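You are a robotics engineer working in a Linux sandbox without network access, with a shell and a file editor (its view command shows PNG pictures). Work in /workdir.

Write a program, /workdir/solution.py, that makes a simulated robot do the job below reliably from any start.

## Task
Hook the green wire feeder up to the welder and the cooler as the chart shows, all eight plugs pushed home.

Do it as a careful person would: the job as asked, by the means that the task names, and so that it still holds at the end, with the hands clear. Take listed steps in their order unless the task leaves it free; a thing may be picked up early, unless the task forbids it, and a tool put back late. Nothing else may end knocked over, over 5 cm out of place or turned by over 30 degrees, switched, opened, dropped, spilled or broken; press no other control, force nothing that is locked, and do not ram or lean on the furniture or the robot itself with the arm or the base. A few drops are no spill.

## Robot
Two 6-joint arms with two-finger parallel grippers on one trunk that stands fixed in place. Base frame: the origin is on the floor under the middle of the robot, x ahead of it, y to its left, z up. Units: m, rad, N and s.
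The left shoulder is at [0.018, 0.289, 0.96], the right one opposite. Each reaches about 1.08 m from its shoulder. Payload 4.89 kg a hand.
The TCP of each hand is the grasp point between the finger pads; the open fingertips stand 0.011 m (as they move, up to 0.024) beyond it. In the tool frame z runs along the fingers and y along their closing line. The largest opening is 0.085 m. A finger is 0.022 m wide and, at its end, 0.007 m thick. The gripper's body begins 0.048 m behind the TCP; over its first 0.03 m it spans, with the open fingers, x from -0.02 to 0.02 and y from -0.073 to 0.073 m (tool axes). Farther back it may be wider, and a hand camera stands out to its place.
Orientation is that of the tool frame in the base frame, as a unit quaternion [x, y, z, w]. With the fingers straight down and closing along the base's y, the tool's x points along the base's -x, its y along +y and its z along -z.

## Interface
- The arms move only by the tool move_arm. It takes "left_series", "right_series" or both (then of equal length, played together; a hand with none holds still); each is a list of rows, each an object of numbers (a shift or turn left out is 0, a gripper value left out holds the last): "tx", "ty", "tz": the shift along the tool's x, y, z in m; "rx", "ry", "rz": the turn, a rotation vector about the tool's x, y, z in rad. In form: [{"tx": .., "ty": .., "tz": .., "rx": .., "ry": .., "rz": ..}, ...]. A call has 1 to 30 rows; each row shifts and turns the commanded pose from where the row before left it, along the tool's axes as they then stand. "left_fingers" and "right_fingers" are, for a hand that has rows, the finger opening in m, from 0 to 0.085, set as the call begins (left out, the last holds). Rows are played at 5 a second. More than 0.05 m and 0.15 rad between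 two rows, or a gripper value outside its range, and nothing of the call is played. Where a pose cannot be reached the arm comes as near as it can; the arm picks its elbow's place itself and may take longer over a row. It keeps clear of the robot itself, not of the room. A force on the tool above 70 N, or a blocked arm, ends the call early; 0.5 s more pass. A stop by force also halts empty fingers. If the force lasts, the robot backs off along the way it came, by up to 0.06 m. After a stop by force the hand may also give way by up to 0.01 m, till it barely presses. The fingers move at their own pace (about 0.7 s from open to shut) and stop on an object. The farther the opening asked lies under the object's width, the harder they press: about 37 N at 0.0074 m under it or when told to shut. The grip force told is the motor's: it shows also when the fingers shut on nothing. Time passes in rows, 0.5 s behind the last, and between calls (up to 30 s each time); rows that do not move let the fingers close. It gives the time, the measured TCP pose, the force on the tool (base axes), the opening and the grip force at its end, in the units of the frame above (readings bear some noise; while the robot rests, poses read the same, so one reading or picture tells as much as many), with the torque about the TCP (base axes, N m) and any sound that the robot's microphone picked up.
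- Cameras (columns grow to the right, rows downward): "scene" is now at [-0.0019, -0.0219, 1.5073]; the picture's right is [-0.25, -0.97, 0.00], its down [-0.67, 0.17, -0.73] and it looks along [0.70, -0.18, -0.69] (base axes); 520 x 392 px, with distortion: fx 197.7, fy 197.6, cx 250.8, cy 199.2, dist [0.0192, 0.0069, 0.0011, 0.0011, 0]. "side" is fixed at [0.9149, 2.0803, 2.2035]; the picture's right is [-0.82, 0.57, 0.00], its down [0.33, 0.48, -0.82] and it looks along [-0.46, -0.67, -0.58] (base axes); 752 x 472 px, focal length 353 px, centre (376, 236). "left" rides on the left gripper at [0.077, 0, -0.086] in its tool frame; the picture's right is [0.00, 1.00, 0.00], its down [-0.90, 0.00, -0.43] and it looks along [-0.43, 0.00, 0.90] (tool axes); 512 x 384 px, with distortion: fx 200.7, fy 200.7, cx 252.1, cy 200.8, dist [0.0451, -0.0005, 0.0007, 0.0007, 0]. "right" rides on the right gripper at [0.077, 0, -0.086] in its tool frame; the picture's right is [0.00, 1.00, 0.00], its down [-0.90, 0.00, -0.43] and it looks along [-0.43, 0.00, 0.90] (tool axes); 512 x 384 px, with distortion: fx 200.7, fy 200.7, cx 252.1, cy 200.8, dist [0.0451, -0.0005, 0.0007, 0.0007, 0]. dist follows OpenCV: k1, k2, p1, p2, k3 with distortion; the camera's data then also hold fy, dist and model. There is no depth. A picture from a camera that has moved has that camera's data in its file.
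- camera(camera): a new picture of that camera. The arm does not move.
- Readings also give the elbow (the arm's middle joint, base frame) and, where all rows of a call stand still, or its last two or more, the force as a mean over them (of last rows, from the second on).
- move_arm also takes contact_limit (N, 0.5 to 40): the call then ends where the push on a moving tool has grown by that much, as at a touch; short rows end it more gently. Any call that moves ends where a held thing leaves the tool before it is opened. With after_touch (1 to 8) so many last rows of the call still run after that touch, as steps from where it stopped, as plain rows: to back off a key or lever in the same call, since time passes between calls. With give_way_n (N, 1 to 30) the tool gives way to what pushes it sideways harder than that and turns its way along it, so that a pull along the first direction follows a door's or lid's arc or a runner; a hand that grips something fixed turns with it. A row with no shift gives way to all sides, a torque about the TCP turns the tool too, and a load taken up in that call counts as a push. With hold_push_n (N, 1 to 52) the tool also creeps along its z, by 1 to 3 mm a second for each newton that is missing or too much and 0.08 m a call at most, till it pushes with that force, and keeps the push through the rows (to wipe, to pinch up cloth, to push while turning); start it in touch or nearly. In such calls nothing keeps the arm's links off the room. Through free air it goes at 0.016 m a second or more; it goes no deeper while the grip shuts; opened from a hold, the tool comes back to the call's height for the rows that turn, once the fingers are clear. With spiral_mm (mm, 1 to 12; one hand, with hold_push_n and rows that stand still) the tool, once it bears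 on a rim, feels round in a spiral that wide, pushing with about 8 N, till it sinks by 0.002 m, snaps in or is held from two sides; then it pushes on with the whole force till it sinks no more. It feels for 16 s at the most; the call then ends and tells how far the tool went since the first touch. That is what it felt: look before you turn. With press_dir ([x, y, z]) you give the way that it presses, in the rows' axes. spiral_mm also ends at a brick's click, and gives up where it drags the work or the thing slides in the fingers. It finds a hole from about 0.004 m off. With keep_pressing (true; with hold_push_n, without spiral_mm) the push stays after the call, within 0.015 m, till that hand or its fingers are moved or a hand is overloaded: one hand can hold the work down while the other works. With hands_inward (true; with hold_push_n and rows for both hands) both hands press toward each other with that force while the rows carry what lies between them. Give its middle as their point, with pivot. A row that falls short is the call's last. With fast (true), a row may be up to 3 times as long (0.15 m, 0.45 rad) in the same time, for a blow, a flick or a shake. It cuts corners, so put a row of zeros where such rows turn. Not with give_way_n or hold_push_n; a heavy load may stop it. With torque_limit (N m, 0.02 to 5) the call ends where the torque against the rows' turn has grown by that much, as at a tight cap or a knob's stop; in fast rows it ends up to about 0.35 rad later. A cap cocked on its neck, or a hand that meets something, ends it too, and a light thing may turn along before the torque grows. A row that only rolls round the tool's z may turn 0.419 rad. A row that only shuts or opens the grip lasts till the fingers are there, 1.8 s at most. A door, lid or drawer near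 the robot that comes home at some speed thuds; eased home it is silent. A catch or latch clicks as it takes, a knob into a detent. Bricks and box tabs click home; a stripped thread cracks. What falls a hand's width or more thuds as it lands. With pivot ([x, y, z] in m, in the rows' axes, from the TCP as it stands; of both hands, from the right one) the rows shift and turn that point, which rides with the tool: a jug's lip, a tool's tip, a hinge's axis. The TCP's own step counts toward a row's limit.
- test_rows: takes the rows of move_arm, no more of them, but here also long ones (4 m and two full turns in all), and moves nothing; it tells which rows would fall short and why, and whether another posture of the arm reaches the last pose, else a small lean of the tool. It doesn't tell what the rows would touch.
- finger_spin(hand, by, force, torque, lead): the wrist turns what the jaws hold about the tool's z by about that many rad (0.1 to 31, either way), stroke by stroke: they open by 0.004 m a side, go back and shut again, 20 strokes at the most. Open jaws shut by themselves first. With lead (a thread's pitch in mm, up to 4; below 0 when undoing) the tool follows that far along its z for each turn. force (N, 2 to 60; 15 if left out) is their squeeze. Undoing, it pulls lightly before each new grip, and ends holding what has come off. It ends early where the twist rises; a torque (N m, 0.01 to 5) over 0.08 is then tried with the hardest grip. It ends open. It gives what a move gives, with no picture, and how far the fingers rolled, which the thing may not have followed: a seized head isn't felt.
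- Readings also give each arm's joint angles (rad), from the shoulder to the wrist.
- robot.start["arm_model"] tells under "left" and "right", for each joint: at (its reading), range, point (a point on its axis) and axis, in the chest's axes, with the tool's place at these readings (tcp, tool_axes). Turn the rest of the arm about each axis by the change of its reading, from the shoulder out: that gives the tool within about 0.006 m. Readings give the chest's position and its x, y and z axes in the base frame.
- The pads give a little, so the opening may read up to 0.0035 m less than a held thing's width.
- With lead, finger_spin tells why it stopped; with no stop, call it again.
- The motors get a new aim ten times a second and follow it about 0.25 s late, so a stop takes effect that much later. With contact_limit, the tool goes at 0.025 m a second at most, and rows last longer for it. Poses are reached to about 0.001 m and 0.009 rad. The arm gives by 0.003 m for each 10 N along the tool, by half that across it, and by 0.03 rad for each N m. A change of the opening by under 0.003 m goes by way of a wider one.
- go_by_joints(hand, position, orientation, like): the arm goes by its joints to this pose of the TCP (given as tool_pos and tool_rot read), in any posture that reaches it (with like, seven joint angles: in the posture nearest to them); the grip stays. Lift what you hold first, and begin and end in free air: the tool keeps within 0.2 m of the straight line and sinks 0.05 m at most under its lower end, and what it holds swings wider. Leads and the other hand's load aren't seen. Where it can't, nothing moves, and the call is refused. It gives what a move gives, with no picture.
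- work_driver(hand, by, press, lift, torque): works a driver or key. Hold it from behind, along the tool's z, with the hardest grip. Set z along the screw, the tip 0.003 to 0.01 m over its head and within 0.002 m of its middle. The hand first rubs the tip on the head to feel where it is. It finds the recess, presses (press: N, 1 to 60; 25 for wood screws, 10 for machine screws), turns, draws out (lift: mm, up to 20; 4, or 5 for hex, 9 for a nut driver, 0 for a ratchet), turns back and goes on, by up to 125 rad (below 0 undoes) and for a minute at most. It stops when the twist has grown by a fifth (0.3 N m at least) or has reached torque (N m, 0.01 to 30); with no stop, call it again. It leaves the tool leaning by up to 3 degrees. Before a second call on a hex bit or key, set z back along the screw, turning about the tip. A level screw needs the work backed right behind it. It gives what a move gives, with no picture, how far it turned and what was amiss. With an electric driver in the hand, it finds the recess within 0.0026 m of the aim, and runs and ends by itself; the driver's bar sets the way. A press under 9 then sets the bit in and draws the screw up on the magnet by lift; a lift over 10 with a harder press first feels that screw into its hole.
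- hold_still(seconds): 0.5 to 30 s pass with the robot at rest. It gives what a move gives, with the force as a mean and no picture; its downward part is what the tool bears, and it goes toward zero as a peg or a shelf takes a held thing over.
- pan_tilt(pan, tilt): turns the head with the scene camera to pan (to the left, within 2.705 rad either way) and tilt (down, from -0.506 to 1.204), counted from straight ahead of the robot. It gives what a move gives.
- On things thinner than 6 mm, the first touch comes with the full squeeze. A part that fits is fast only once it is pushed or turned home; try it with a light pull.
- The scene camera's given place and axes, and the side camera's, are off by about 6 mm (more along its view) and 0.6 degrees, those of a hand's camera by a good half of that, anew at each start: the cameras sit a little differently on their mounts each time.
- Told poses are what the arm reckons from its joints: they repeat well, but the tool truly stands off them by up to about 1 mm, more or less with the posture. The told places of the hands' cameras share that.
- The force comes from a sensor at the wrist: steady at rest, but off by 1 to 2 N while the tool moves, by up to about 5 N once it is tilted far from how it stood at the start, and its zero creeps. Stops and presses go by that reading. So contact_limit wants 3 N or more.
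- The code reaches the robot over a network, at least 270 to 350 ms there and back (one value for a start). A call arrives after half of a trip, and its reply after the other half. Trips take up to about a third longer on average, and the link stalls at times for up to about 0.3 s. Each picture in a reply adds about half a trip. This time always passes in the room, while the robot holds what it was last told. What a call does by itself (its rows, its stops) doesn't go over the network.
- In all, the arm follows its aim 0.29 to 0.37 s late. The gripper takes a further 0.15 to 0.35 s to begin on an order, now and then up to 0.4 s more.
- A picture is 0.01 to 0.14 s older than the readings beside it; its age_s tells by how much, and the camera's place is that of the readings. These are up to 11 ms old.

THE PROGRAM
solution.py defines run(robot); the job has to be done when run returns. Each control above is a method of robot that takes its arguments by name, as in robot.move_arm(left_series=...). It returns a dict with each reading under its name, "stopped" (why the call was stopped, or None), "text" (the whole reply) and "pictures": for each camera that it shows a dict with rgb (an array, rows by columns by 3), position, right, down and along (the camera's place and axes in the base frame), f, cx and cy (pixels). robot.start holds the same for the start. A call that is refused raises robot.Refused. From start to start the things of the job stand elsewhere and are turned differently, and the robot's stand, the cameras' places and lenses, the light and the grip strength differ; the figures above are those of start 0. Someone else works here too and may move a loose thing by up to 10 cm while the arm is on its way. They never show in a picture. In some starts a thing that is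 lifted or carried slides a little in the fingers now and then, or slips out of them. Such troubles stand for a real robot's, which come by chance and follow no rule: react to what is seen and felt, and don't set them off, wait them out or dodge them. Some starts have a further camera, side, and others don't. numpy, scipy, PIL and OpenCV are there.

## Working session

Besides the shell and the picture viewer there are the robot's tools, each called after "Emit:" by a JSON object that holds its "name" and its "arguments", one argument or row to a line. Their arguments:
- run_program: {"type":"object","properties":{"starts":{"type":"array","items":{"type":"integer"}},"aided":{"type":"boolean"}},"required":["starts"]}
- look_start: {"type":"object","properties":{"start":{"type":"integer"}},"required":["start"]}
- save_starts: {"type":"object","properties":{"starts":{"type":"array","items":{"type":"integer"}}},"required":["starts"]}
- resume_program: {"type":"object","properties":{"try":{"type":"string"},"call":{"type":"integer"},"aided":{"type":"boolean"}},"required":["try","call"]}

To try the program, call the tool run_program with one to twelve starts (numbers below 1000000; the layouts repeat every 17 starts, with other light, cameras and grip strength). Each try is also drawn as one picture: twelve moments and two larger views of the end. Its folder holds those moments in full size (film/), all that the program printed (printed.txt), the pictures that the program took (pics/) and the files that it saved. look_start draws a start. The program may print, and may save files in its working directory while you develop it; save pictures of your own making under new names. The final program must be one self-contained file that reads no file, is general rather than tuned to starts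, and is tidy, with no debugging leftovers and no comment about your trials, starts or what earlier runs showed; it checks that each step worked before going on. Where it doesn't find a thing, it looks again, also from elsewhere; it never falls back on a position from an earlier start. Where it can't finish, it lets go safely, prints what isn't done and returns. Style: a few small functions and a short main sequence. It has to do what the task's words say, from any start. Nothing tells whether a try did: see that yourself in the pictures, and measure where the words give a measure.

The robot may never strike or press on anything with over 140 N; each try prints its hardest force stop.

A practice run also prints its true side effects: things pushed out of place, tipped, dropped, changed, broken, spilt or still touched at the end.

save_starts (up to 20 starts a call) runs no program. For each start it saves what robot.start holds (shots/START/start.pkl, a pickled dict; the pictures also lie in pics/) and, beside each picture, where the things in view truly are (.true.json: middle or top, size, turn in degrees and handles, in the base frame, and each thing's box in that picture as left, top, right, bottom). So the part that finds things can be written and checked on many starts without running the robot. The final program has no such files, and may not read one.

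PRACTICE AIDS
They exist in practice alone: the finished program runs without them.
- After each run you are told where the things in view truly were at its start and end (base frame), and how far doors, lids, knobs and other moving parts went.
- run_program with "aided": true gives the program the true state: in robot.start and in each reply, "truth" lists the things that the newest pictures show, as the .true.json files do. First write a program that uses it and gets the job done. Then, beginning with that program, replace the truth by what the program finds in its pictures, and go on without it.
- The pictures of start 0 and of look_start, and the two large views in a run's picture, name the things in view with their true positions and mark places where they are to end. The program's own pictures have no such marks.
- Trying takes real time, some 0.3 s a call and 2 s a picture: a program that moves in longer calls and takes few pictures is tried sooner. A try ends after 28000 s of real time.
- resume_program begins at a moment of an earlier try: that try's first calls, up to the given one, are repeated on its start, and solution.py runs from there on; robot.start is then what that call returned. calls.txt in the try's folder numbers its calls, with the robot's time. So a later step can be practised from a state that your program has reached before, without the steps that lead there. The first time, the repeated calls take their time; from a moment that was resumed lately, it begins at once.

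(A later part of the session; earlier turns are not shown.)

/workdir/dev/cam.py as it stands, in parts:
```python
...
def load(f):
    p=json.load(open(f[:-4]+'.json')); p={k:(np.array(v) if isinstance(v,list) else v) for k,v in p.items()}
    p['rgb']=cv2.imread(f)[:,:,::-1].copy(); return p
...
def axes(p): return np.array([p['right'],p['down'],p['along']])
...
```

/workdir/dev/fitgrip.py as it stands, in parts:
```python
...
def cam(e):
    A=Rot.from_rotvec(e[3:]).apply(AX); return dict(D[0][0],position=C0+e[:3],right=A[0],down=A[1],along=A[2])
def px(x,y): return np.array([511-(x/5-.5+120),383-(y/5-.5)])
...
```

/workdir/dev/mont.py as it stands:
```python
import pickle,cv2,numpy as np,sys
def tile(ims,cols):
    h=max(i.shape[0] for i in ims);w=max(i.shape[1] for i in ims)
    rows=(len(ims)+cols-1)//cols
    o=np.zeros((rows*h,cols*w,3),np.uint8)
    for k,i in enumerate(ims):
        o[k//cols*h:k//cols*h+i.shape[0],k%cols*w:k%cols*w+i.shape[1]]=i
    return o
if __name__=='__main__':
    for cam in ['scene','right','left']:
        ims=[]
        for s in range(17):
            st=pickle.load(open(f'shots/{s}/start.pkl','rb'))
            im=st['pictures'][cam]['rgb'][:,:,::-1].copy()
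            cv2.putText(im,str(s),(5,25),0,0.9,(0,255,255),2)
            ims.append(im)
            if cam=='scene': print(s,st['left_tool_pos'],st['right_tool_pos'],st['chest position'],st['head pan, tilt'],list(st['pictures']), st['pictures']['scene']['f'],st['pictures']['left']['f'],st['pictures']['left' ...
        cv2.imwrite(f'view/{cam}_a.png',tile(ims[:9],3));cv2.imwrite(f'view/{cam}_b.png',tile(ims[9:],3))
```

View /workdir/view/a.png

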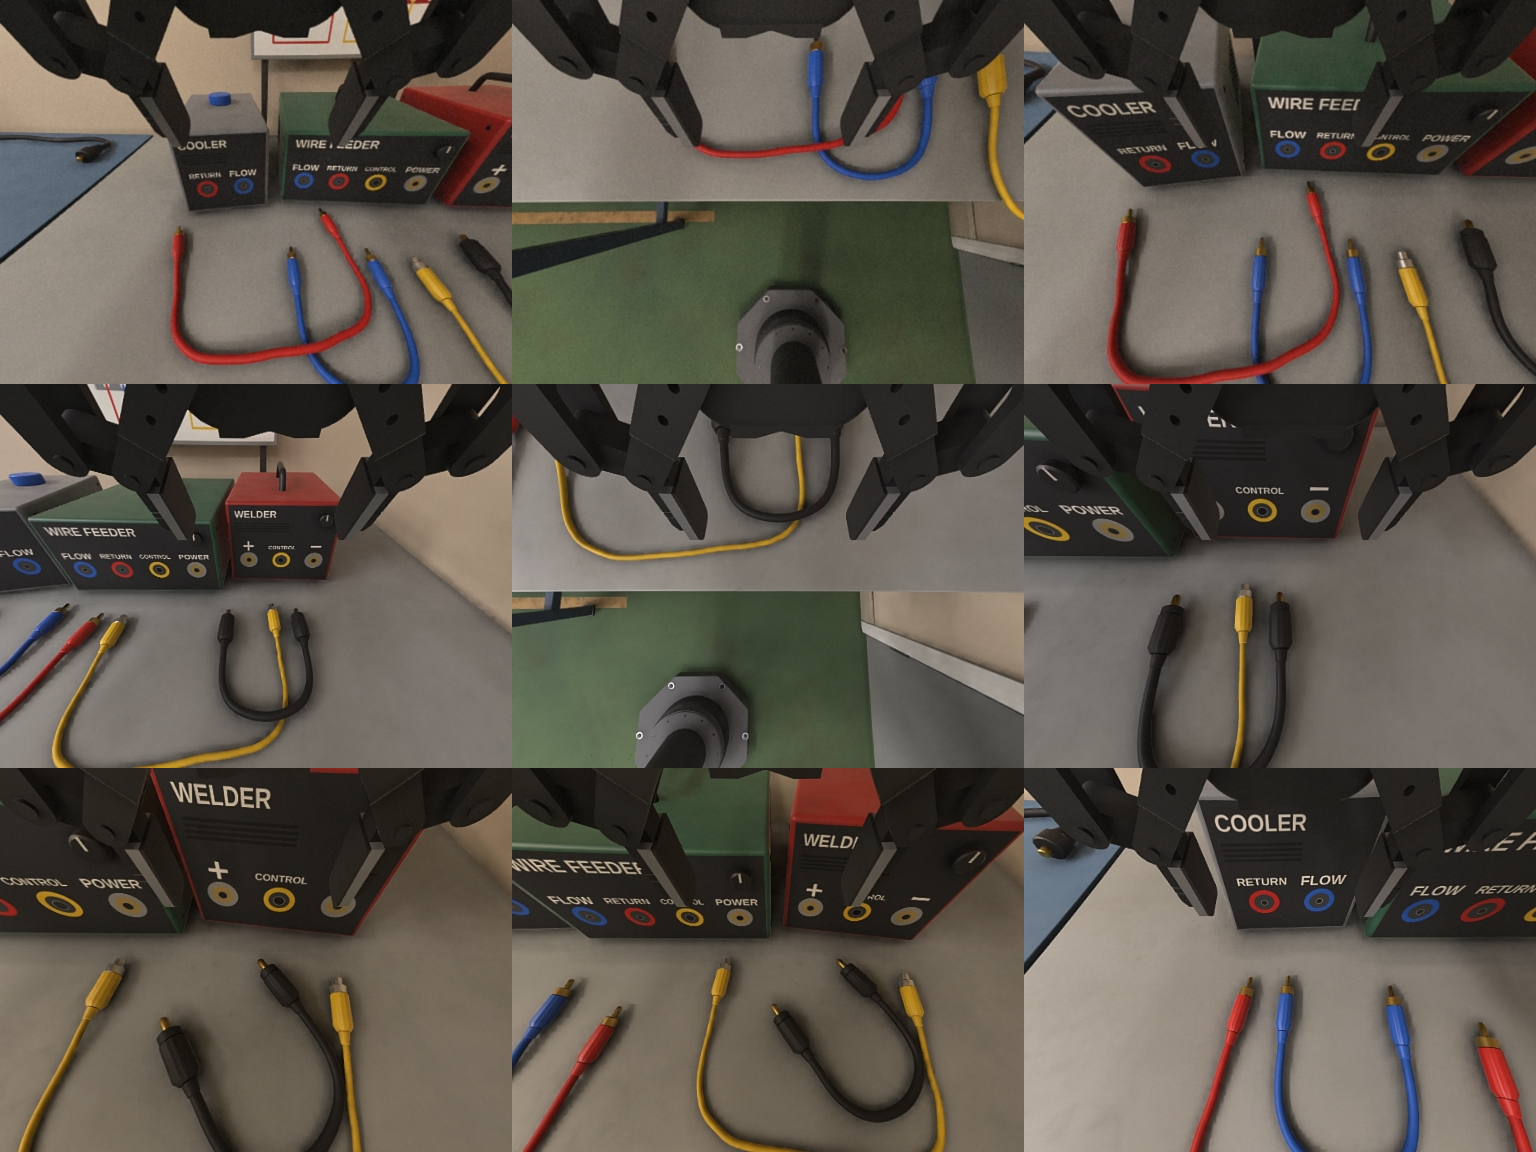

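```bash
cd /workdir; mkdir -p src; cat > src/p1.py <<'E'
"""Hook the wire feeder up to the cooler and the welder.

The chart asks for four leads: RETURN to RETURN (red hose), FLOW to FLOW (blue hose),
CONTROL to CONTROL (yellow lead) and POWER to the welder's + (black lead).
Lengths are in m, angles in rad, forces in N, places in the base frame.
"""
from collections import namedtuple
from dataclasses import dataclass, field
from itertools import product

import cv2
import numpy as np
from scipy.ndimage import gaussian_filter1d, map_coordinates
from scipy.optimize import least_squares
from scipy.spatial.transform import Rotation

UP = np.array([0.0, 0.0, 1.0])

# ---------------------------------------------------------------- the shape of things

# The hand camera's place and axes (right, down, along) in the tool frame.
CAMERA_AT = np.array([0.077, 0.0, -0.086])
CAMERA_AXES = np.array([[0, 1, 0], [-0.9026, 0, -0.4305], [-0.4305, 0, 0.9026]])
# Edges of one half of the open gripper (palm, knuckle, pad) in the tool frame.
GRIPPER_EDGES = np.array([
    [[0.01020, 0.00240, -0.05090], [0.01010, 0.00760, -0.04940]],
    [[0.01010, 0.00910, -0.04930], [0.01010, 0.01510, -0.04940]],
    [[0.00830, 0.01730, -0.05140], [0.00800, 0.01990, -0.05250]],
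    [[0.01630, 0.02470, -0.05560], [0.01640, 0.03210, -0.04700]],
    [[-0.01060, 0.04270, -0.02510], [-0.01060, 0.04270, 0.00410]],
    [[-0.00490, 0.04270, 0.01000], [0.00520, 0.04270, 0.01000]],
    [[0.01100, 0.04420, 0.00370], [0.01120, 0.04420, -0.02480]]])

# A plug is measured from its shoulder, which meets the panel when it is home.
Lead = namedtuple("Lead", "radius pin")
LEADS = {"blue": Lead(0.0085, 0.012), "black": Lead(0.0125, 0.013),
         "red": Lead(0.0085, 0.012), "yellow": Lead(0.0095, 0.008)}
COLLAR, BODY, PLUG_LENGTH = 0.010, 0.046, 0.064

# Each machine's sockets from left to right, their spacing and its half width.
Machine = namedtuple("Machine", "rings spacing half_width")
MACHINES = {"cooler": Machine(("red", "blue"), 0.066, 0.08),
            "feeder": Machine(("blue", "red", "yellow", "black"), 0.068, 0.145),
            "welder": Machine(("black", "yellow", "black"), 0.066, 0.105)}
RING_RADIUS, SOCKET_HEIGHT = 0.019, 0.061


def unit(v):
    return v / np.linalg.norm(v, axis=-1, keepdims=True)


def heading(yaw, pitch=0.0):
    return np.array([np.cos(yaw) * np.cos(pitch), np.sin(yaw) * np.cos(pitch), np.sin(pitch)])


def grid(*axes):
    return np.stack(np.meshgrid(*axes, indexing="ij"), -1)


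# ---------------------------------------------------------------- pictures

class View:
    """A hand camera's picture, with its pose corrected by the error of its mount."""

    def __init__(self, picture, error=np.zeros(6)):
        told = np.array([picture["right"], picture["down"], picture["along"]])
        self.position = np.array(picture["position"]) + error[:3] @ told
        self.axes = Rotation.from_rotvec(error[3:]).as_matrix() @ told
        self.picture = picture
        self.maps = {}

    def project(self, points):
        p = self.picture
        local = (points - self.position) @ self.axes.T
        depth = np.maximum(local[..., 2], 1e-3)
        x, y = local[..., 0] / depth, local[..., 1] / depth
        k1, k2, p1, p2, _ = p["dist"]
        r2 = np.minimum(x * x + y * y, 9.0)
        gain = 1 + r2 * (k1 + r2 * k2)
        return np.stack([p["f"] * (x * gain + 2 * p1 * x * y + p2 * (r2 + 2 * x * x)) + p["cx"],
                         p["fy"] * (y * gain + p1 * (r2 + 2 * y * y) + 2 * p2 * x * y) + p["cy"]], -1)

    def map(self, name):
        """How much each pixel looks like the named colour, from 0 to 1."""
        if not self.maps:
            self.maps = colour_maps(self.picture["rgb"])
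        return self.maps[name]

    def at_pixels(self, name, pixels):
        """Values of a map at pixels; NaN outside the picture and where the gripper may be."""
        image = self.map(name)
        values = map_coordinates(image, [pixels[..., 1], pixels[..., 0]], order=1, cval=np.nan)
        if name != "shade":
            u, v = (pixels[..., 0] - self.picture["cx"]), pixels[..., 1] - self.picture["cy"]
            values[v > 24 + np.maximum(0.45 * (abs(u) - 130), 0)] = np.nan
        return values

    def at(self, name, points):
        return self.at_pixels(name, self.project(points))


def colour_maps(rgb):
    r, g, b = np.moveaxis(rgb.astype(np.float32), -1, 0)
    top, low = np.maximum(r, np.maximum(g, b)), np.minimum(r, np.minimum(g, b))
    plain = top[(top - low < 0.25 * top) & (top > 55)]
    bench = np.median(plain) if plain.size else 128.0

    def ramp(value, zero, one):
        return np.clip((value - zero) / (one - zero), 0, 1)

    return {"red": ramp((r - 1.3 * np.maximum(g, b)) / (top + 15), 0.0, 0.42),
            "blue": ramp((b - r) / (top + 15), 0.12, 0.52) * ramp(b - g, 0, 10),
            "yellow": ramp((np.minimum(r, 1.25 * g) - b) / (top + 15), 0.2, 0.62),
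            "brass": ramp((np.minimum(r, 1.25 * g) - b) / (top + 15), 0.15, 0.38),
            "black": ramp(top / bench, 0.7, 0.35),
            "bright": top / 100,
            "shade": -np.log(r + g + b + 30)}


def seen_mean(values):
    """Mean over the first axis of what was in sight; 0 where nothing was."""
    values = np.asarray(values)
    return np.nansum(values, 0) / np.maximum(np.isfinite(values).sum(0), 1)


def line_samples(view, lines):
    """Pixels and outward normals of an outline, given as polylines with the inside on their right."""
    pixels = view.project(lines)
    along = unit(pixels[:, 1:] - pixels[:, :-1]).reshape(-1, 2)
    middles = (pixels[:, 1:] + pixels[:, :-1]).reshape(-1, 2) / 2
    return middles, np.c_[along[:, 1], -along[:, 0]]


def nearest_edges(view, name, pixels, normals, reach):
    """The sharpest fall of a map along each normal within reach: its pixel and a weight."""
    steps = np.arange(-reach - 1, reach + 1.01, 0.25)
    profile = view.at_pixels(name, pixels[:, None] + steps[:, None] * normals[:, None])
    fall = -4 * gaussian_filter1d(np.nan_to_num(profile), 2.5, axis=1, order=1)
    rows, best = np.arange(len(fall)), fall[:, 4:-4].argmax(1) + 4
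    before, peak, after = (fall[rows, best + k] for k in (-1, 0, 1))
    bend = np.minimum(before - 2 * peak + after, -1e-9)
    offset = steps[best] + 0.25 * np.clip(0.5 * (before - after) / bend, -1, 1)
    weight = np.clip(peak / 0.1 - 0.3, 0, 1) * np.isfinite(profile).all(1)
    return pixels + offset[:, None] * normals, weight


def fit_outline(views, name, outline, guess, spread, reaches):
    """Fit outline(view, parameters) to the edges of a map; gives the parameters and the share that fits."""
    def samples(view, parameters):
        return line_samples(*outline(view, parameters))

    def misses(parameters, edges):
        return np.concatenate([((samples(view, parameters)[0] - found) * normals).sum(1)
                               for view, (found, normals, _) in zip(views, edges)])

    guess = best = np.array(guess, float)
    for reach in reaches:
        edges = []
        for view in views:
            pixels, normals = samples(view, best)
            found, weight = nearest_edges(view, name, pixels, normals, reach)
            edges.append((found, normals, weight))
        weights = np.concatenate([edge[2] for edge in edges])

        def cost(parameters):
            miss = misses(parameters, edges) / (0.25 * reach)
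            return np.r_[2 * weights * np.sign(miss) * np.sqrt(np.log1p(miss ** 2)), (parameters - guess) / spread]

        best = least_squares(cost, best, x_scale=spread, max_nfev=30).x
    return best, np.mean((abs(misses(best, edges)) < 1) & (weights > 0.3))


def mount_error(picture):
    """How the hand camera sits off its told place, from the outline of the open gripper; None if unclear."""
    mount = dict(picture, position=CAMERA_AT, **dict(zip(("right", "down", "along"), CAMERA_AXES)))
    view = View(mount)
    ends = np.concatenate([GRIPPER_EDGES[:, ::-1], GRIPPER_EDGES * [1, -1, 1]])
    lines = np.linspace(ends[:, 0], ends[:, 1], 9, axis=1)
    shifts = grid(*[np.arange(-0.012, 0.0121, 0.001)] * 3).reshape(-1, 3)
    pixels = view.project(lines[:, 1::2].reshape(-1, 3) - (shifts @ CAMERA_AXES)[:, None])
    normals = line_samples(view, lines)[1][1::2]
    fall = view.at_pixels("shade", pixels - 2 * normals) - view.at_pixels("shade", pixels + 2 * normals)
    shift = shifts[np.clip(np.nan_to_num(fall), 0, 0.6).sum(1).argmax()]
    error, share = fit_outline([view], "shade", lambda _, e: (View(mount, e), lines), np.r_[shift, 0, 0, 0],
                               np.array([0.004] * 6), (4, 2, 1.5, 1))
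    return error if share > 0.7 else None


# ---------------------------------------------------------------- machines

@dataclass
class Panel:
    """A machine's front: the middle of its row of sockets and the way that plugs go in."""
    name: str
    middle: np.ndarray
    yaw: float

    @property
    def inward(self):
        return heading(self.yaw)

    @property
    def leftward(self):
        return heading(self.yaw + np.pi / 2)

    @property
    def sockets(self):
        machine = MACHINES[self.name]
        places = np.arange(len(machine.rings))[::-1] - (len(machine.rings) - 1) / 2
        return self.middle + machine.spacing * places[:, None] * self.leftward

    def socket(self, colour):
        """The socket for a lead; of the welder's two power sockets the left one, +."""
        return self.sockets[MACHINES[self.name].rings.index(colour)]


def circle(radius, count, leftward=np.array([0.0, 1.0, 0.0])):
    angles = np.linspace(0, 2 * np.pi, count + 1)[:, None]
    return radius * (np.cos(angles) * leftward + np.sin(angles) * UP)


def ring_scores(views, colour, places):
    """How much a socket of this colour seems to stand at each place."""
    def around(view, name, radius):
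        return view.at(name, places[..., None, :] + circle(radius, 8)[:-1]).mean(-1)

    name, on, inside = ("brass", 0.009, 0.001) if colour == "black" else (colour, 0.016, 0.007)
    return seen_mean([around(view, name, on) - np.maximum(around(view, name, 0.024), 0.7 * around(view, name, inside))
                      for view in views])


def fit_panel(views, panel):
    """The panel's pose, refined on the rims of its sockets; None if they are not there."""
    def outline(view, pose):
        moved = Panel(panel.name, pose[:3], pose[3])
        return view, moved.sockets[:, None] + circle(RING_RADIUS, 20, moved.leftward)

    pose, share = fit_outline(views, "bright", outline, [*panel.middle, panel.yaw],
                              np.array([0.02, 0.02, 0.02, 0.2]), (4, 3, 2, 1.5))
    return Panel(panel.name, pose[:3], pose[3]) if share > 0.35 else None


def find_panels(views):
    """Search the space in front of the robot for each machine's row of coloured sockets."""
    step = 0.004
    places = grid(np.arange(0.76, 1.1, step), np.arange(-0.8, 0.45, step), np.arange(0.76, 0.87, 0.02))
    scores = {colour: ring_scores(views, colour, places) for colour in LEADS}
    panels = {}
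    for name, machine in MACHINES.items():
        found = []
        for yaw in np.arange(-0.48, 0.5, 0.06):
            shifts = np.rint(Panel(name, np.zeros(3), yaw).sockets[:, :2] / step).astype(int)
            rings = [np.roll(scores[colour], -shift, (0, 1)) for colour, shift in zip(machine.rings, shifts)]
            score = np.min(rings, 0) + np.mean(rings, 0)
            found.append((score.max(), yaw, places.reshape(-1, 3)[score.argmax()]))
        score, yaw, middle = max(found, key=lambda f: f[0])
        panel = fit_panel(views, Panel(name, middle, yaw)) if score > 0.5 else None
        if panel:
            panels[name] = panel
    return panels


def depth_in(panel, points, margin=0.0):
    """How far points lie behind a machine's front; -1 for those beside the machine."""
    offset = points - panel.middle
    beside = abs(offset @ panel.leftward) > MACHINES[panel.name].half_width + margin
    return np.where(beside, -1.0, offset @ panel.inward)


# ---------------------------------------------------------------- plugs

@dataclass
class Plug:
    colour: str
    shoulder: np.ndarray
    yaw: float
    pitch: float = 0.0

    @property
    def axis(self):
        return heading(self.yaw, self.pitch)

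    @property
    def middle(self):
        return self.shoulder - 0.028 * self.axis


def plug_outline(view, plug):
    """Both flanks of a plug's body and the front end of its colour, as the view sees them."""
    radius, axis = LEADS[plug.colour].radius, plug.axis
    sight = view.position - plug.middle
    side = unit(np.cross(axis, sight))
    facing = np.cross(side, axis)
    flank = plug.shoulder - np.linspace(BODY - 0.002, COLLAR + 0.002, 7)[:, None] * axis
    if plug.colour == "black":
        front, rim = plug.shoulder, radius - 0.001
        facing = -facing if sight @ axis > 0 else facing
    else:
        front, rim = plug.shoulder - COLLAR * axis, radius
    angles = np.linspace(0.6, np.pi - 0.6, 7)[:, None]
    arc = front + rim * (np.sin(angles) * facing - np.cos(angles) * side)
    return np.array([flank - radius * side, arc, flank[::-1] + radius * side])


def fit_plug(views, plug):
    """The plug's pose, refined on its outline, and the share of the outline that fits."""
    def moved(pose):
        return Plug(plug.colour, pose[:3] + 0.028 * heading(*pose[3:]), *pose[3:])

    pose, share = fit_outline(views, plug.colour, lambda view, pose: (view, plug_outline(view, moved(pose))),
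                              [*plug.middle, plug.yaw, plug.pitch], np.array([0.008, 0.008, 0.004, 0.2, 0.08]),
                              (4, 3, 2, 1.5))
    return moved(pose), share


def patch_kernel(yaw, back, front, inner, outer, step):
    """A filter that averages over a strip on both sides of an axis, measured from a plug's middle."""
    offsets = grid(*[np.arange(-25, 26) * step] * 2)
    along, across = offsets @ heading(yaw)[:2], abs(offsets @ heading(yaw + np.pi / 2)[:2])
    inside = np.minimum(np.minimum(along - back, front - along), np.minimum(across - inner, outer - across))
    kernel = np.clip(inside / step + 0.5, 0, 1)
    return (kernel / kernel.sum()).astype(np.float32)


def plug_candidates(views, colour, height, panels):
    """Places and headings, best first, where the bench seen from above shows a plug-shaped patch."""
    step, radius = 0.002, LEADS[colour].radius
    middle = np.mean([view.position[1] for view in views])
    places = grid(np.arange(0.52, 1.0, step), np.arange(middle - 0.33, middle + 0.33, step), [height])[:, :, 0]
    on_bench = np.all([depth_in(panel, places, 0.02) < -0.004 for panel in panels.values()], 0)
    image = (seen_mean([view.at(colour, places) for view in views]) * on_bench).astype(np.float32)
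    end = 0.028 if colour == "black" else 0.028 - COLLAR
    yaws, scores = np.arange(-np.pi, np.pi, np.pi / 18), []
    for yaw in yaws:
        body, flanks, ahead, cable = (cv2.filter2D(image, -1, patch_kernel(yaw, *patch, step)) for patch in (
            (-0.018, end - 0.002, 0.5 * radius, radius), (-0.018, end, radius + 0.004, radius + 0.009),
            (end + 0.004, end + 0.014, -1, radius), (-0.046, -0.028, -1, 0.004)))
        scores.append(body - flanks - ahead + 0.3 * cable)
    score, turn = np.max(scores, 0), np.argmax(scores, 0)
    for _ in range(4):
        best = np.unravel_index(score.argmax(), score.shape)
        if score[best] > 0.55:
            yield Plug(colour, places[best] + 0.028 * heading(yaws[turn[best]]), yaws[turn[best]]), score[best]
        score[np.linalg.norm(places - places[best], axis=-1) < 0.03] = 0
E
cat > dev/t1.py <<'E'
import sys,pickle,time; sys.path.insert(0,'src')
from p1 import *
np.set_printoptions(precision=4,suppress=True,linewidth=200)
for s in (1,4,8,9,14,15):
    o=pickle.load(open(f'runs/006_start{s}/views.pkl','rb'))
    t=time.time();E={h:mount_error(o[h,'cal']) for h in ('left','right')}
    V={k:View(p,E[k[0]]) for k,p in o.items() if k[0]!='truth'}
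    t1=time.time();P=find_panels([V['left','survey'],V['right','survey']]);t2=time.time()
    print(s,E['left']*1e3,E['right']*1e3,round(t1-t,1),round(t2-t1,1))
    for n,p in P.items():
        print('  ',n,p.middle,round(np.degrees(p.yaw),1),end=' ')
        for h in ('left','right'):
            vs=[v for k,v in V.items() if k[0]==h and k[1]!='cal' and abs(v.position[1]-p.middle[1])<0.2]
            q=fit_panel(vs,p) if len(vs)>1 else None
            if q: print('|',h,((q.middle-p.middle)*1e3).round(1),round(np.degrees(q.yaw),1),end=' ')
        print()
E
python3 dev/t1.py
```

```text
Traceback (most recent call last):
  File "/workdir/dev/t1.py", line 7, in <module>
    V={k:View(p,E[k[0]]) for k,p in o.items() if k[0]!='truth'}
         ~~~~^^^^^^^^^^^
  File "/workdir/src/p1.py", line 67, in __init__
    self.position = np.array(picture["position"]) + error[:3] @ told
                                                    ~~~~~^^^^
TypeError: 'NoneType' object is not subscriptable
```

```bash
cd /workdir; sed -i 's/ends = np.concatenate(\[GRIPPER_EDGES\[:, ::-1\], GRIPPER_EDGES \* \[1, -1, 1\]\])/ends = np.concatenate([GRIPPER_EDGES, GRIPPER_EDGES[:, ::-1] * [1, -1, 1]])/' src/p1.py; python3 - <<'E'
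import sys,pickle,time; sys.path.insert(0,'src')
from p1 import *
o=pickle.load(open(f'runs/006_start1/views.pkl','rb'))
v=View(o['left',0.0])
c=np.array([.9,0,.8]);px,n=line_samples(v,(c+circle(.019,20))[None]);print('ring',((px-v.project(c))*n).sum(1).round(1))
p=Plug('red',np.array([.8,0,.75]),0.1);px,n=line_samples(v,plug_outline(v,p));print('plug',((px-v.project(p.middle))*n).sum(1).round(1))
E
python3 dev/t1.py
```

```text
ring [12.8 12.  10.7  9.8  9.3  9.3  9.8 10.7 12.  12.8 12.4 11.   9.7  8.8
  8.3  8.3  8.8  9.7 11.  12.4]
plug [ 6.5  6.5  6.5  6.5  6.5  6.5 15.6 15.6 15.6 15.6 15.7 15.7  6.5  6.5
  6.5  6.5  6.5  6.5]
1 [-0.062  -0.9443 -2.9199 -0.7871 -1.3385 -3.4142] [ -2.5979   2.4197  -1.138   -8.522  -11.5378   1.1909] 0.4 3.6
   cooler [0.8783 0.143  0.8015] 7.4 | left [ 1.3  0.  -0. ] 8.2 
   feeder [ 0.8971 -0.1068  0.8002] -3.0 | left [ 1.6 -0.8  0.3] -3.0 
   welder [ 0.8842 -0.3941  0.7991] -2.2 | right [-0.6  0.1  1.2] -1.6 
4 [-1.5147  1.0529  1.9429 -1.257  -2.0827 -1.4556] [ 0.8708  4.9083  1.1695 -4.8364 -3.5545  3.9516] 0.4 3.6
   cooler [0.9078 0.0045 0.8017] 6.7 
   feeder [ 0.8927 -0.2547  0.8016] 0.1 | right [ 0.8  0.3 -0.4] -0.1 
   welder [ 0.8998 -0.5383  0.7992] 2.6 
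8 [ 1.6854  0.7435 -3.0143 -5.8292  1.6028  4.6636] [-1.7977 -4.0934  3.0517 -0.647  -1.4181  0.4941] 0.5 4.5
   cooler [0.9086 0.0916 0.8028] 2.8 
   feeder [ 0.8942 -0.1542  0.8027] 0.3 
   welder [ 0.9062 -0.4253  0.8022] -7.8 
9 [-1.4106  0.997  -2.7844  0.7771 -4.5466  2.5224] [ 2.0526  2.8814  5.833  -2.433   1.3741  1.9771] 0.3 3.5
   cooler [ 0.9349 -0.0009  0.8021] 1.8 
   feeder [ 0.9026 -0.2577  0.8014] 3.1 
   welder [ 0.9063 -0.5427  0.7994] 0.9 
14 [ 0.8616  3.4367  0.033  -4.9651 -3.0797  3.2994] [ 0.5773 -2.0775  3.1676 16.2484 -8.9162 13.7594] 0.3 4.0
   cooler [ 0.8862 -0.0064  0.805 ] 0.0 | left [ 2.2 -0.5 -5.2] -0.3 | right [ 3.4  4.9 -2.9] 0.8 
   feeder [ 0.895  -0.2519  0.8079] -0.2 
   welder [ 0.9046 -0.5255  0.8079] -1.5 
15 [-0.1912 -0.7553  7.6449 -2.0341  1.9161 -5.6909] [ 2.7201  4.5558 -2.0067 -0.7697 -4.2195  3.5966] 0.4 3.7
   cooler [0.8954 0.1367 0.8016] 10.4 
   feeder [ 0.892  -0.104   0.8015] -0.1 | right [1.3 0.6 0.3] 0.0 
   welder [ 0.9282 -0.3704  0.8009] -0.8 
```

```bash
cd /workdir; cat > dev/t2.py <<'E'
import sys,pickle,time; sys.path.insert(0,'src');sys.path.insert(0,'dev')
from p1 import *
import p1
from mont import tile
np.set_printoptions(precision=4,suppress=True,linewidth=200)
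ims=[]
for s in (1,4,8,9,14,15):
    o=pickle.load(open(f'runs/006_start{s}/views.pkl','rb'))
    E={h:mount_error(o[h,'cal']) for h in ('left','right')}
    V={k:View(p,E[k[0]]) for k,p in o.items() if k[0]!='truth'}
    P=find_panels([V['left','survey'],V['right','survey']])
    for n,p in P.items():
        for h in ('left','right'):
            vs=[v for k,v in V.items() if k[0]==h and k[1]!='cal' and abs(v.position[1]-p.middle[1])<0.25]
            if len(vs)<3: continue
            N=len(p.sockets); pl=np.arange(N)[::-1]-(N-1)/2
            def outline(view,q):
                l=heading(q[3]+np.pi/2)
                return view,(q[:3]+q[4]*pl[:,None]*l)[:,None]+circle(q[5],20,l)
            q,share=fit_outline(vs,'bright',outline,[*p.middle,p.yaw,MACHINES[n].spacing,.019],np.array([.02,.02,.02,.2,.01,.004]),(4,3,2,1.5))
            print(s,n,h,len(vs),q,round(share,2))
    if s in (14,1):
        pic=o['right','cal'];mount = dict(pic, position=CAMERA_AT, **dict(zip(("right", "down", "along"), CAMERA_AXES)))
        ends = np.concatenate([GRIPPER_EDGES, GRIPPER_EDGES[:, ::-1] * [1, -1, 1]]);lines = np.linspace(ends[:, 0], ends[:, 1], 9, axis=1)
        px,_=line_samples(View(mount,E['right']),lines)
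        im=cv2.resize(pic['rgb'][:,:,::-1],None,fx=4,fy=4,interpolation=cv2.INTER_CUBIC)
        for u in px: cv2.circle(im,tuple(int(x) for x in (u+.5)*4),2,(0,255,0),-1)
        ims.append(im[900:,400:1600][::-1,::-1])
cv2.imwrite('view/a.png',tile(ims,1))
E
python3 dev/t2.py
```

```text
1 cooler left 5 [0.8788 0.1429 0.8026 0.1467 0.066  0.0184] 0.63
1 feeder left 4 [ 0.9007 -0.1094  0.7992 -0.0523  0.0688  0.0187] 0.35
1 feeder right 4 [ 0.8981 -0.106   0.7981 -0.051   0.0689  0.0189] 0.4
1 welder right 5 [ 0.8831 -0.3939  0.8006 -0.0278  0.0662  0.0186] 0.53
4 cooler left 5 [0.9105 0.0038 0.8005 0.1183 0.0663 0.0189] 0.22
4 feeder right 6 [ 0.893  -0.2541  0.8014 -0.0022  0.0676  0.0186] 0.45
4 welder right 4 [ 0.8984 -0.5376  0.8006  0.0508  0.0664  0.0186] 0.52
8 cooler left 5 [0.9108 0.0915 0.8031 0.0442 0.0659 0.0184] 0.26
8 feeder left 3 [ 0.8969 -0.1557  0.8022  0.0028  0.0692  0.0184] 0.4
8 feeder right 5 [ 0.8929 -0.1544  0.8025  0.0019  0.0671  0.0183] 0.28
8 welder right 5 [ 0.9059 -0.4253  0.8022 -0.1322  0.0663  0.0183] 0.26
9 cooler left 5 [ 0.9358 -0.0013  0.8027  0.0387  0.066   0.0185] 0.2
9 feeder right 6 [ 0.9016 -0.2574  0.8018  0.0456  0.0677  0.0187] 0.33
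9 welder right 4 [ 0.9047 -0.5418  0.8009  0.024   0.0664  0.0186] 0.45
14 cooler left 5 [ 0.8865 -0.0065  0.8015 -0.0049  0.0661  0.0184] 0.54
14 feeder right 6 [ 0.8938 -0.252   0.8087  0.0132  0.0662  0.0183] 0.27
14 welder right 4 [ 0.902  -0.523   0.8085 -0.0408  0.0648  0.0182] 0.34
15 cooler left 5 [0.8962 0.1368 0.8025 0.2085 0.0658 0.0181] 0.36
15 feeder left 4 [ 0.8975 -0.1081  0.7984 -0.0031  0.0691  0.0187] 0.34
15 feeder right 4 [ 0.894  -0.1027  0.8002 -0.002   0.0684  0.0184] 0.54
15 welder right 5 [ 0.9297 -0.3703  0.8001 -0.0154  0.0663  0.0184] 0.23
```

View /workdir/view/a.png

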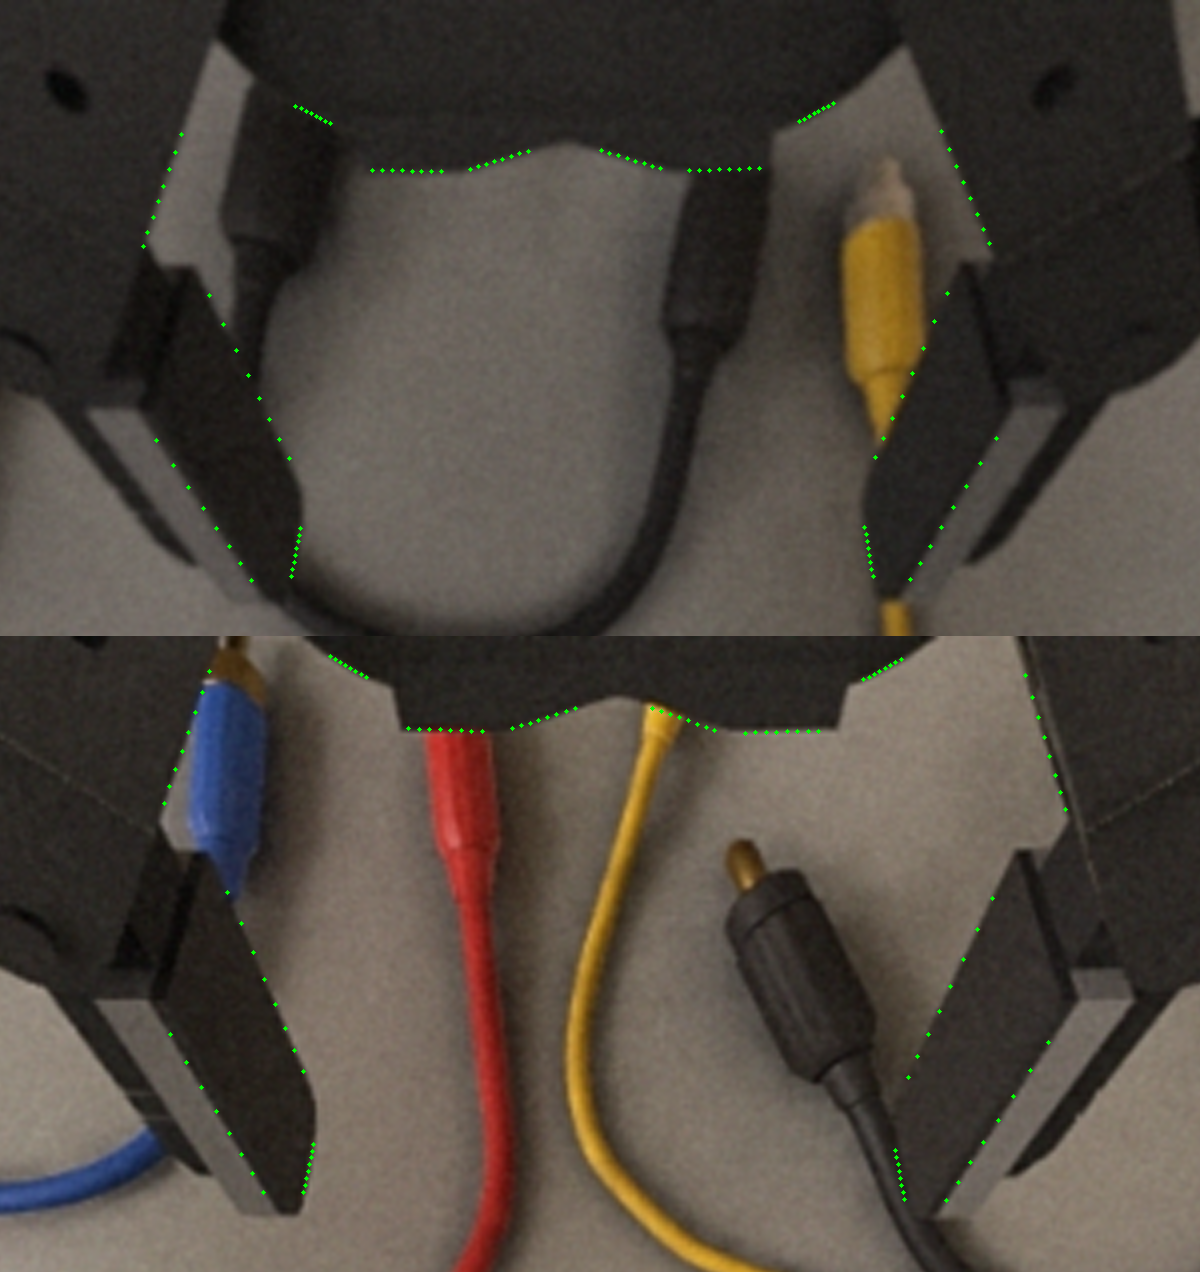

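```bash
cd /workdir; python3 - <<'E'
import sys,pickle,time; sys.path.insert(0,'src');sys.path.insert(0,'dev')
from p1 import *
from mont import tile
o=pickle.load(open(f'runs/006_start14/views.pkl','rb'))
st=pickle.load(open('shots/14/start.pkl','rb'))
ims=[st['pictures']['right']['rgb']]+[o['right',k]['rgb'] for k in ('survey','cal',-0.5,-0.3,-0.1)]
out=[]
for im in ims:
    im=(255*(im[::-1,::-1,::-1][:170]/255.)**0.6).astype(np.uint8);im=cv2.resize(im,None,fx=1.5,fy=1.5,interpolation=cv2.INTER_CUBIC)
    for y in (130,218): cv2.line(im,(0,y),(767,y),(0,255,0))
    out.append(im)
cv2.imwrite('view/a.png',tile(out,2))
E
```

```text
(no output)
```

View /workdir/view/a.png

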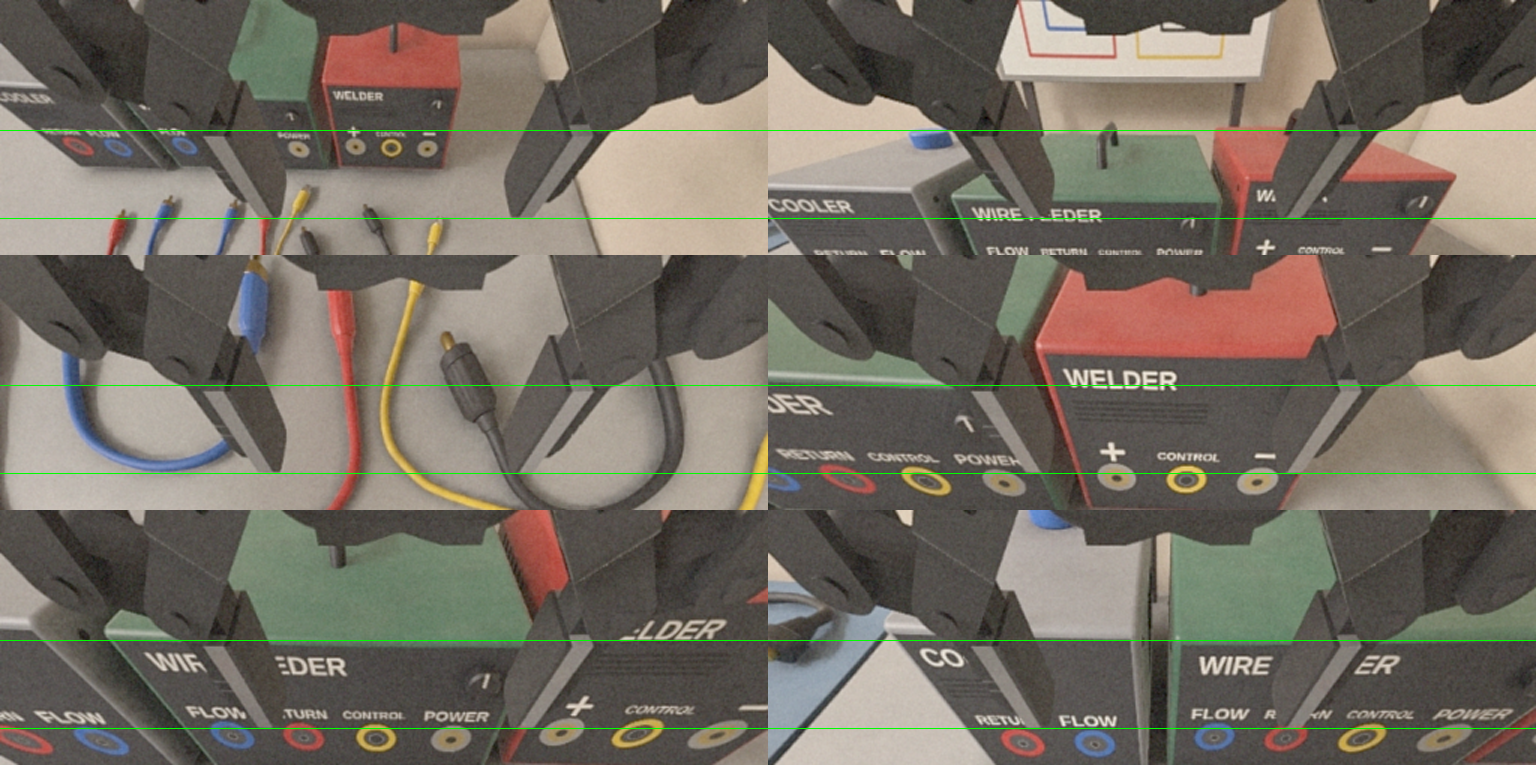

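```bash
cd /workdir; python3 - <<'E'
import sys,pickle,time; sys.path.insert(0,'src');sys.path.insert(0,'dev')
from p1 import *
from mont import tile
o=pickle.load(open(f'runs/006_start14/views.pkl','rb'))
st=pickle.load(open('shots/14/start.pkl','rb'))
ims=[st['pictures']['right']['rgb'],o['right','cal']['rgb']]
out=[]
for im in ims:
    im=(255*(im[::-1,::-1,::-1][40:160,310:410]/255.)**0.6).astype(np.uint8);im=cv2.resize(im,None,fx=6,fy=6,interpolation=cv2.INTER_CUBIC)
    for y in range(0,720,120): cv2.line(im,(0,y),(30,y),(0,255,0))
    for x in range(0,600,120): cv2.line(im,(x,0),(x,720),(0,255,0))
    out.append(im)
cv2.imwrite('view/a.png',tile(out,2))
E
```

```text
(no output)
```

View /workdir/view/a.png

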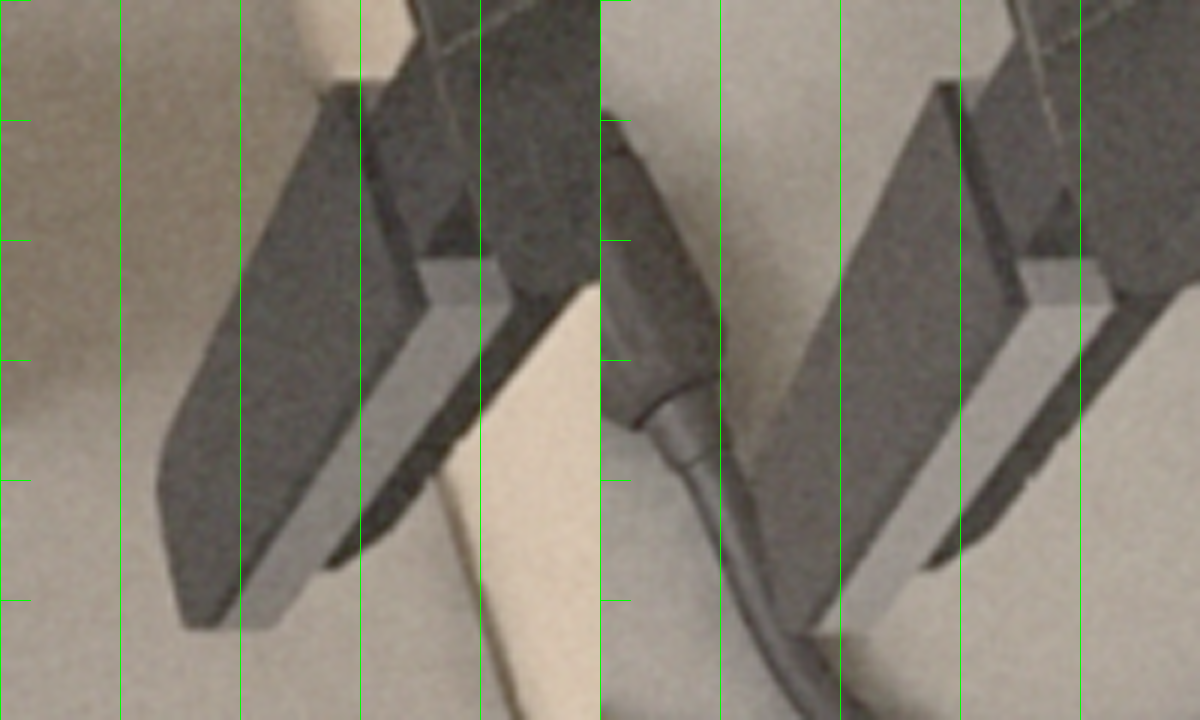

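```bash
cd /workdir; python3 - <<'E'
s=open('src/p1.py').read()
s=s.replace('"shade": -np.log(r + g + b + 30)}','"shade": (r + g + b) / -250}')
s=s.replace('''def mount_error(picture):
    """How the hand camera sits off its told place, from the outline of the open gripper; None if unclear."""
    mount = dict(picture, position=CAMERA_AT, **dict(zip(("right", "down", "along"), CAMERA_AXES)))
''','''def mount_error(pictures):
    """How the hand camera sits off its told place, from the outline of the open gripper; None if unclear.

    The brightest of each pixel over several pictures leaves the dark gripper on a light ground.
    """
    mount = dict(pictures[0], position=CAMERA_AT, **dict(zip(("right", "down", "along"), CAMERA_AXES)),
                 rgb=np.max([picture["rgb"] for picture in pictures], 0))
''')
s=s.replace("np.clip(np.nan_to_num(fall), 0, 0.6)","np.clip(np.nan_to_num(fall), 0, 0.5)").replace("RING_RADIUS, SOCKET_HEIGHT = 0.019","RING_RADIUS, SOCKET_HEIGHT = 0.0186")
s=s.replace("(4, 2, 1.5, 1))\n    return error if share > 0.7","(3, 2, 1.5, 1))\n    return error if share > 0.85")
open('src/p1.py','w').write(s)
E
cat > dev/t3.py <<'E'
import sys,pickle,time; sys.path.insert(0,'src');sys.path.insert(0,'dev')
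from p1 import *
np.set_printoptions(precision=1,suppress=True,linewidth=200)
R=[]
for s in (1,4,8,9,14,15):
    o=pickle.load(open(f'runs/006_start{s}/views.pkl','rb'));st=pickle.load(open(f'shots/{s}/start.pkl','rb'))
    E={h:mount_error([st['pictures'][h],o[h,'cal'],o[h,'survey']]) for h in ('left','right')}
    E1={h:mount_error([o[h,'cal']]) for h in ('left','right')}
    print(s,[(E[h]*1e3,None if E1[h] is None else (E1[h]-E[h])*1e3) for h in E])
    V={k:View(p,E[k[0]]) for k,p in o.items() if k[0]!='truth'}
    P=find_panels([V['left','survey'],V['right','survey']])
    T={(t['name'],tuple(t['centre'])):t for k,v in o.items() if k[0]=='truth' for t in v if 'plug' in t['name']}
    for h,cols in (('left',('red','blue')),('right',('yellow','black'))):
        vs=[v for k,v in V.items() if k[0]==h and k[1]!='cal']
        for n,p in P.items():
            w=[v for v in vs if abs(v.position[1]-p.middle[1])<0.25]
            q=fit_panel(w,p) if len(w)>2 else None
            if q: print('    ',h,n,q.middle*1e3,round(np.degrees(q.yaw),1),end='')
        print()
        for c in cols:
            for p,sc in plug_candidates(vs,c,0.74+LEADS[c].radius,P):
                w=sorted(vs,key=lambda v:np.linalg.norm(v.position-p.middle))[:3]
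                q,share=fit_plug(w,p)
                ctr=q.shoulder-(0.064-LEADS[c].pin)/2*q.axis
                t=min((t for t in T.values() if t['name'].startswith(c)),key=lambda t:np.linalg.norm(ctr-t['centre']))
                d=(ctr-t['centre'])*1e3;dy=np.degrees(q.yaw)-t['yaw']-90
                print('      ',c,round(sc,2),round(share,2),d,round(dy,1),round(np.degrees(q.pitch),1),end=';');R.append([*d,dy,np.degrees(q.pitch)])
            print()
R=np.array(R);print(np.median(R,0),np.median(abs(R-np.median(R,0)),0)*1.5)
E
python3 dev/t3.py
```

```text
1 [(array([-0.1, -0.8, -3. , -2. , -1.8, -3.2]), array([ 0. , -0.2,  0. ,  2.3,  0.1, -0.1])), (array([ -2.5,   2.2,  -1.1,  -5.2, -10.5,   1.3]), None)]
     left cooler [878.7 143.  802.4] 8.3
       red 1.19 0.98 [-3.  -0.   1.5] -0.2 -0.1;       red 1.13 0.91 [-3.7 -0.9  2.1] 1.0 -2.7;       red 0.81 0.41 [-34.9  -6.9   3.9] -191.9 4.3;       red 0.79 0.44 [-35.2  -3.   -0.3] 171.4 -4.4;
       blue 1.16 1.0 [-4.4  0.9  1. ] -0.8 -2.1;       blue 1.1 1.0 [-4.   1.   1.2] -0.3 -0.8;       blue 0.74 0.35 [-35.4   4.3  -0.5] 171.2 -0.3;       blue 0.72 0.06 [-100.1   18.1    0.8] 155.9 0.3;
     right feeder [ 896.7 -108.2  800.6] -2.9     right welder [ 883.6 -394.2  801.3] -1.6
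       yellow 1.07 0.76 [-3.2  0.6  0.7] 1.1 1.8;       yellow 1.04 0.78 [-3.9 -0.   0. ] 1.3 -2.3;       yellow 0.79 0.33 [-31.   -5.6   0.4] -170.3 -3.7;       yellow 0.78 0.35 [-29.4  -5.   -0.5] -164.5 -4.9;
       black 0.92 0.69 [ 7.4 -2.7 -1.5] 1.4 -6.4;       black 0.76 0.56 [10.1 -3.3 -2.8] -2.1 -11.4;       black 0.73 0.33 [-22.6   6.9  -1.1] 161.0 12.5;       black 0.65 0.33 [-27.7   8.9  -0.9] 160.3 -4.2;
4 [(array([-1.4,  0.7,  1.9,  3.1, -1.9, -2.4]), array([ 0. , -0. ,  0. ,  0.2,  0. ,  0.1])), (array([ 0.8,  4.9,  1.2, -4. , -4.3,  4.5]), array([ 0.1, -0.2, -0. ,  2.5,  0.5, -1. ]))]

       red 1.12 0.98 [-4.2 -1.4  1.9] -0.5 0.9;       red 1.12 0.67 [-4.3  0.2  3.6] 0.2 -0.1;       red 0.81 0.46 [-33.2   3.    2.4] 168.7 3.2;       red 0.78 0.3 [-37.5   3.2  -0.5] 170.9 -3.1;
       blue 1.13 1.0 [-4.7  1.4  1.5] 0.6 1.3;       blue 1.13 0.87 [-4.8  1.4  2.8] -0.9 -1.7;       blue 0.72 0.41 [-28.2  18.    1.9] 169.4 2.5;       blue 0.71 0.3 [-47.1  19.4   3.3] 181.2 -6.0;
     right feeder [ 893.2 -253.9  801.4] -0.1     right welder [ 898.3 -537.1  801.2] 2.8
       yellow 1.07 0.61 [-4.7 -1.5  2.7] 0.0 0.2;       yellow 1.07 0.72 [-4.3  0.8  2.9] 0.1 0.0;       yellow 0.81 0.2 [-33.7  -0.8   3.1] 165.0 7.3;       yellow 0.8 0.24 [-35.   -0.5  -0.2] 168.9 -3.8;
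       black 0.93 0.72 [ 4.5 -0.7 -0.6] -1.2 -1.8;       black 0.83 0.7 [ 4.8 -0.9 -0.3] -1.8 -4.3;       black 0.7 0.41 [-32.   -0.8  -2.1] 161.1 -8.6;       black 0.59 0.2 [-98.5 -36.5  -6.8] -147.6 -0.9;Traceback (most recent call last):
  File "/workdir/dev/t3.py", line 9, in <module>
    print(s,[(E[h]*1e3,None if E1[h] is None else (E1[h]-E[h])*1e3) for h in E])
              ~~~~^~~~
TypeError: unsupported operand type(s) for *: 'NoneType' and 'float'
```

```bash
cd /workdir; sed -i 's/return error if share > 0.85 else None/return error if share > 0.6 else None/' src/p1.py; cat > dev/t4.py <<'E'
import sys,pickle,time; sys.path.insert(0,'src');sys.path.insert(0,'dev')
from p1 import *
from mont import tile
np.set_printoptions(precision=1,suppress=True,linewidth=200)
ims=[]
def overlay(v,pts,c,sc=7,w=28,img=None):
    u=v.project(c);x0,y0=int(u[0]-w),int(u[1]-w)
    src=v.picture['rgb'][:,:,::-1] if img is None else np.repeat((np.clip(v.map(img),0,1)*255).astype(np.uint8)[...,None],3,2)
    im=cv2.warpAffine(src,np.array([[sc,0,-x0*sc],[0,sc,-y0*sc]],float),(2*w*sc,2*w*sc),flags=cv2.INTER_CUBIC)
    if img is None: im=(255*(im/255.)**0.7).astype(np.uint8)
    for p in v.project(pts.reshape(-1,3)): cv2.circle(im,(int((p[0]-x0)*sc),int((p[1]-y0)*sc)),2,(0,255,0),-1)
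    return im[::-1,::-1]
if __name__=='__main__':
  for s in (4,):
    o=pickle.load(open(f'runs/006_start{s}/views.pkl','rb'));st=pickle.load(open(f'shots/{s}/start.pkl','rb'))
    E={h:mount_error([st['pictures'][h],o[h,'cal'],o[h,'survey']]) for h in ('left','right')}
    V={k:View(p,E[k[0]]) for k,p in o.items() if k[0]!='truth'}
    T={(t['name'],tuple(t['centre'])):t for k,v in o.items() if k[0]=='truth' for t in v if 'plug' in t['name']}
    for c,h in (('blue','left'),('yellow','right'),('black','right')):
        t=[t for t in T.values() if t['name'].startswith(c)][0];yaw=np.radians(t['yaw']+90)
        p=Plug(c,np.array([*t['centre'][:2],.74+LEADS[c].radius])+(0.064-LEADS[c].pin)/2*heading(yaw),yaw)
        w=sorted([v for k,v in V.items() if k[0]==h and k[1]!='cal'],key=lambda v:np.linalg.norm(v.position-p.middle))[:2]
        for v in w:
            pts=np.r_[plug_outline(v,p).reshape(-1,3),[p.shoulder+LEADS[c].pin*p.axis,p.shoulder-0.064*p.axis]]
            ims+=[overlay(v,pts,p.middle,5,38),overlay(v,pts,p.middle,5,38,c)]
  cv2.imwrite('view/a.png',tile(ims,4))
E
python3 dev/t4.py
```

```text
(no output)
```

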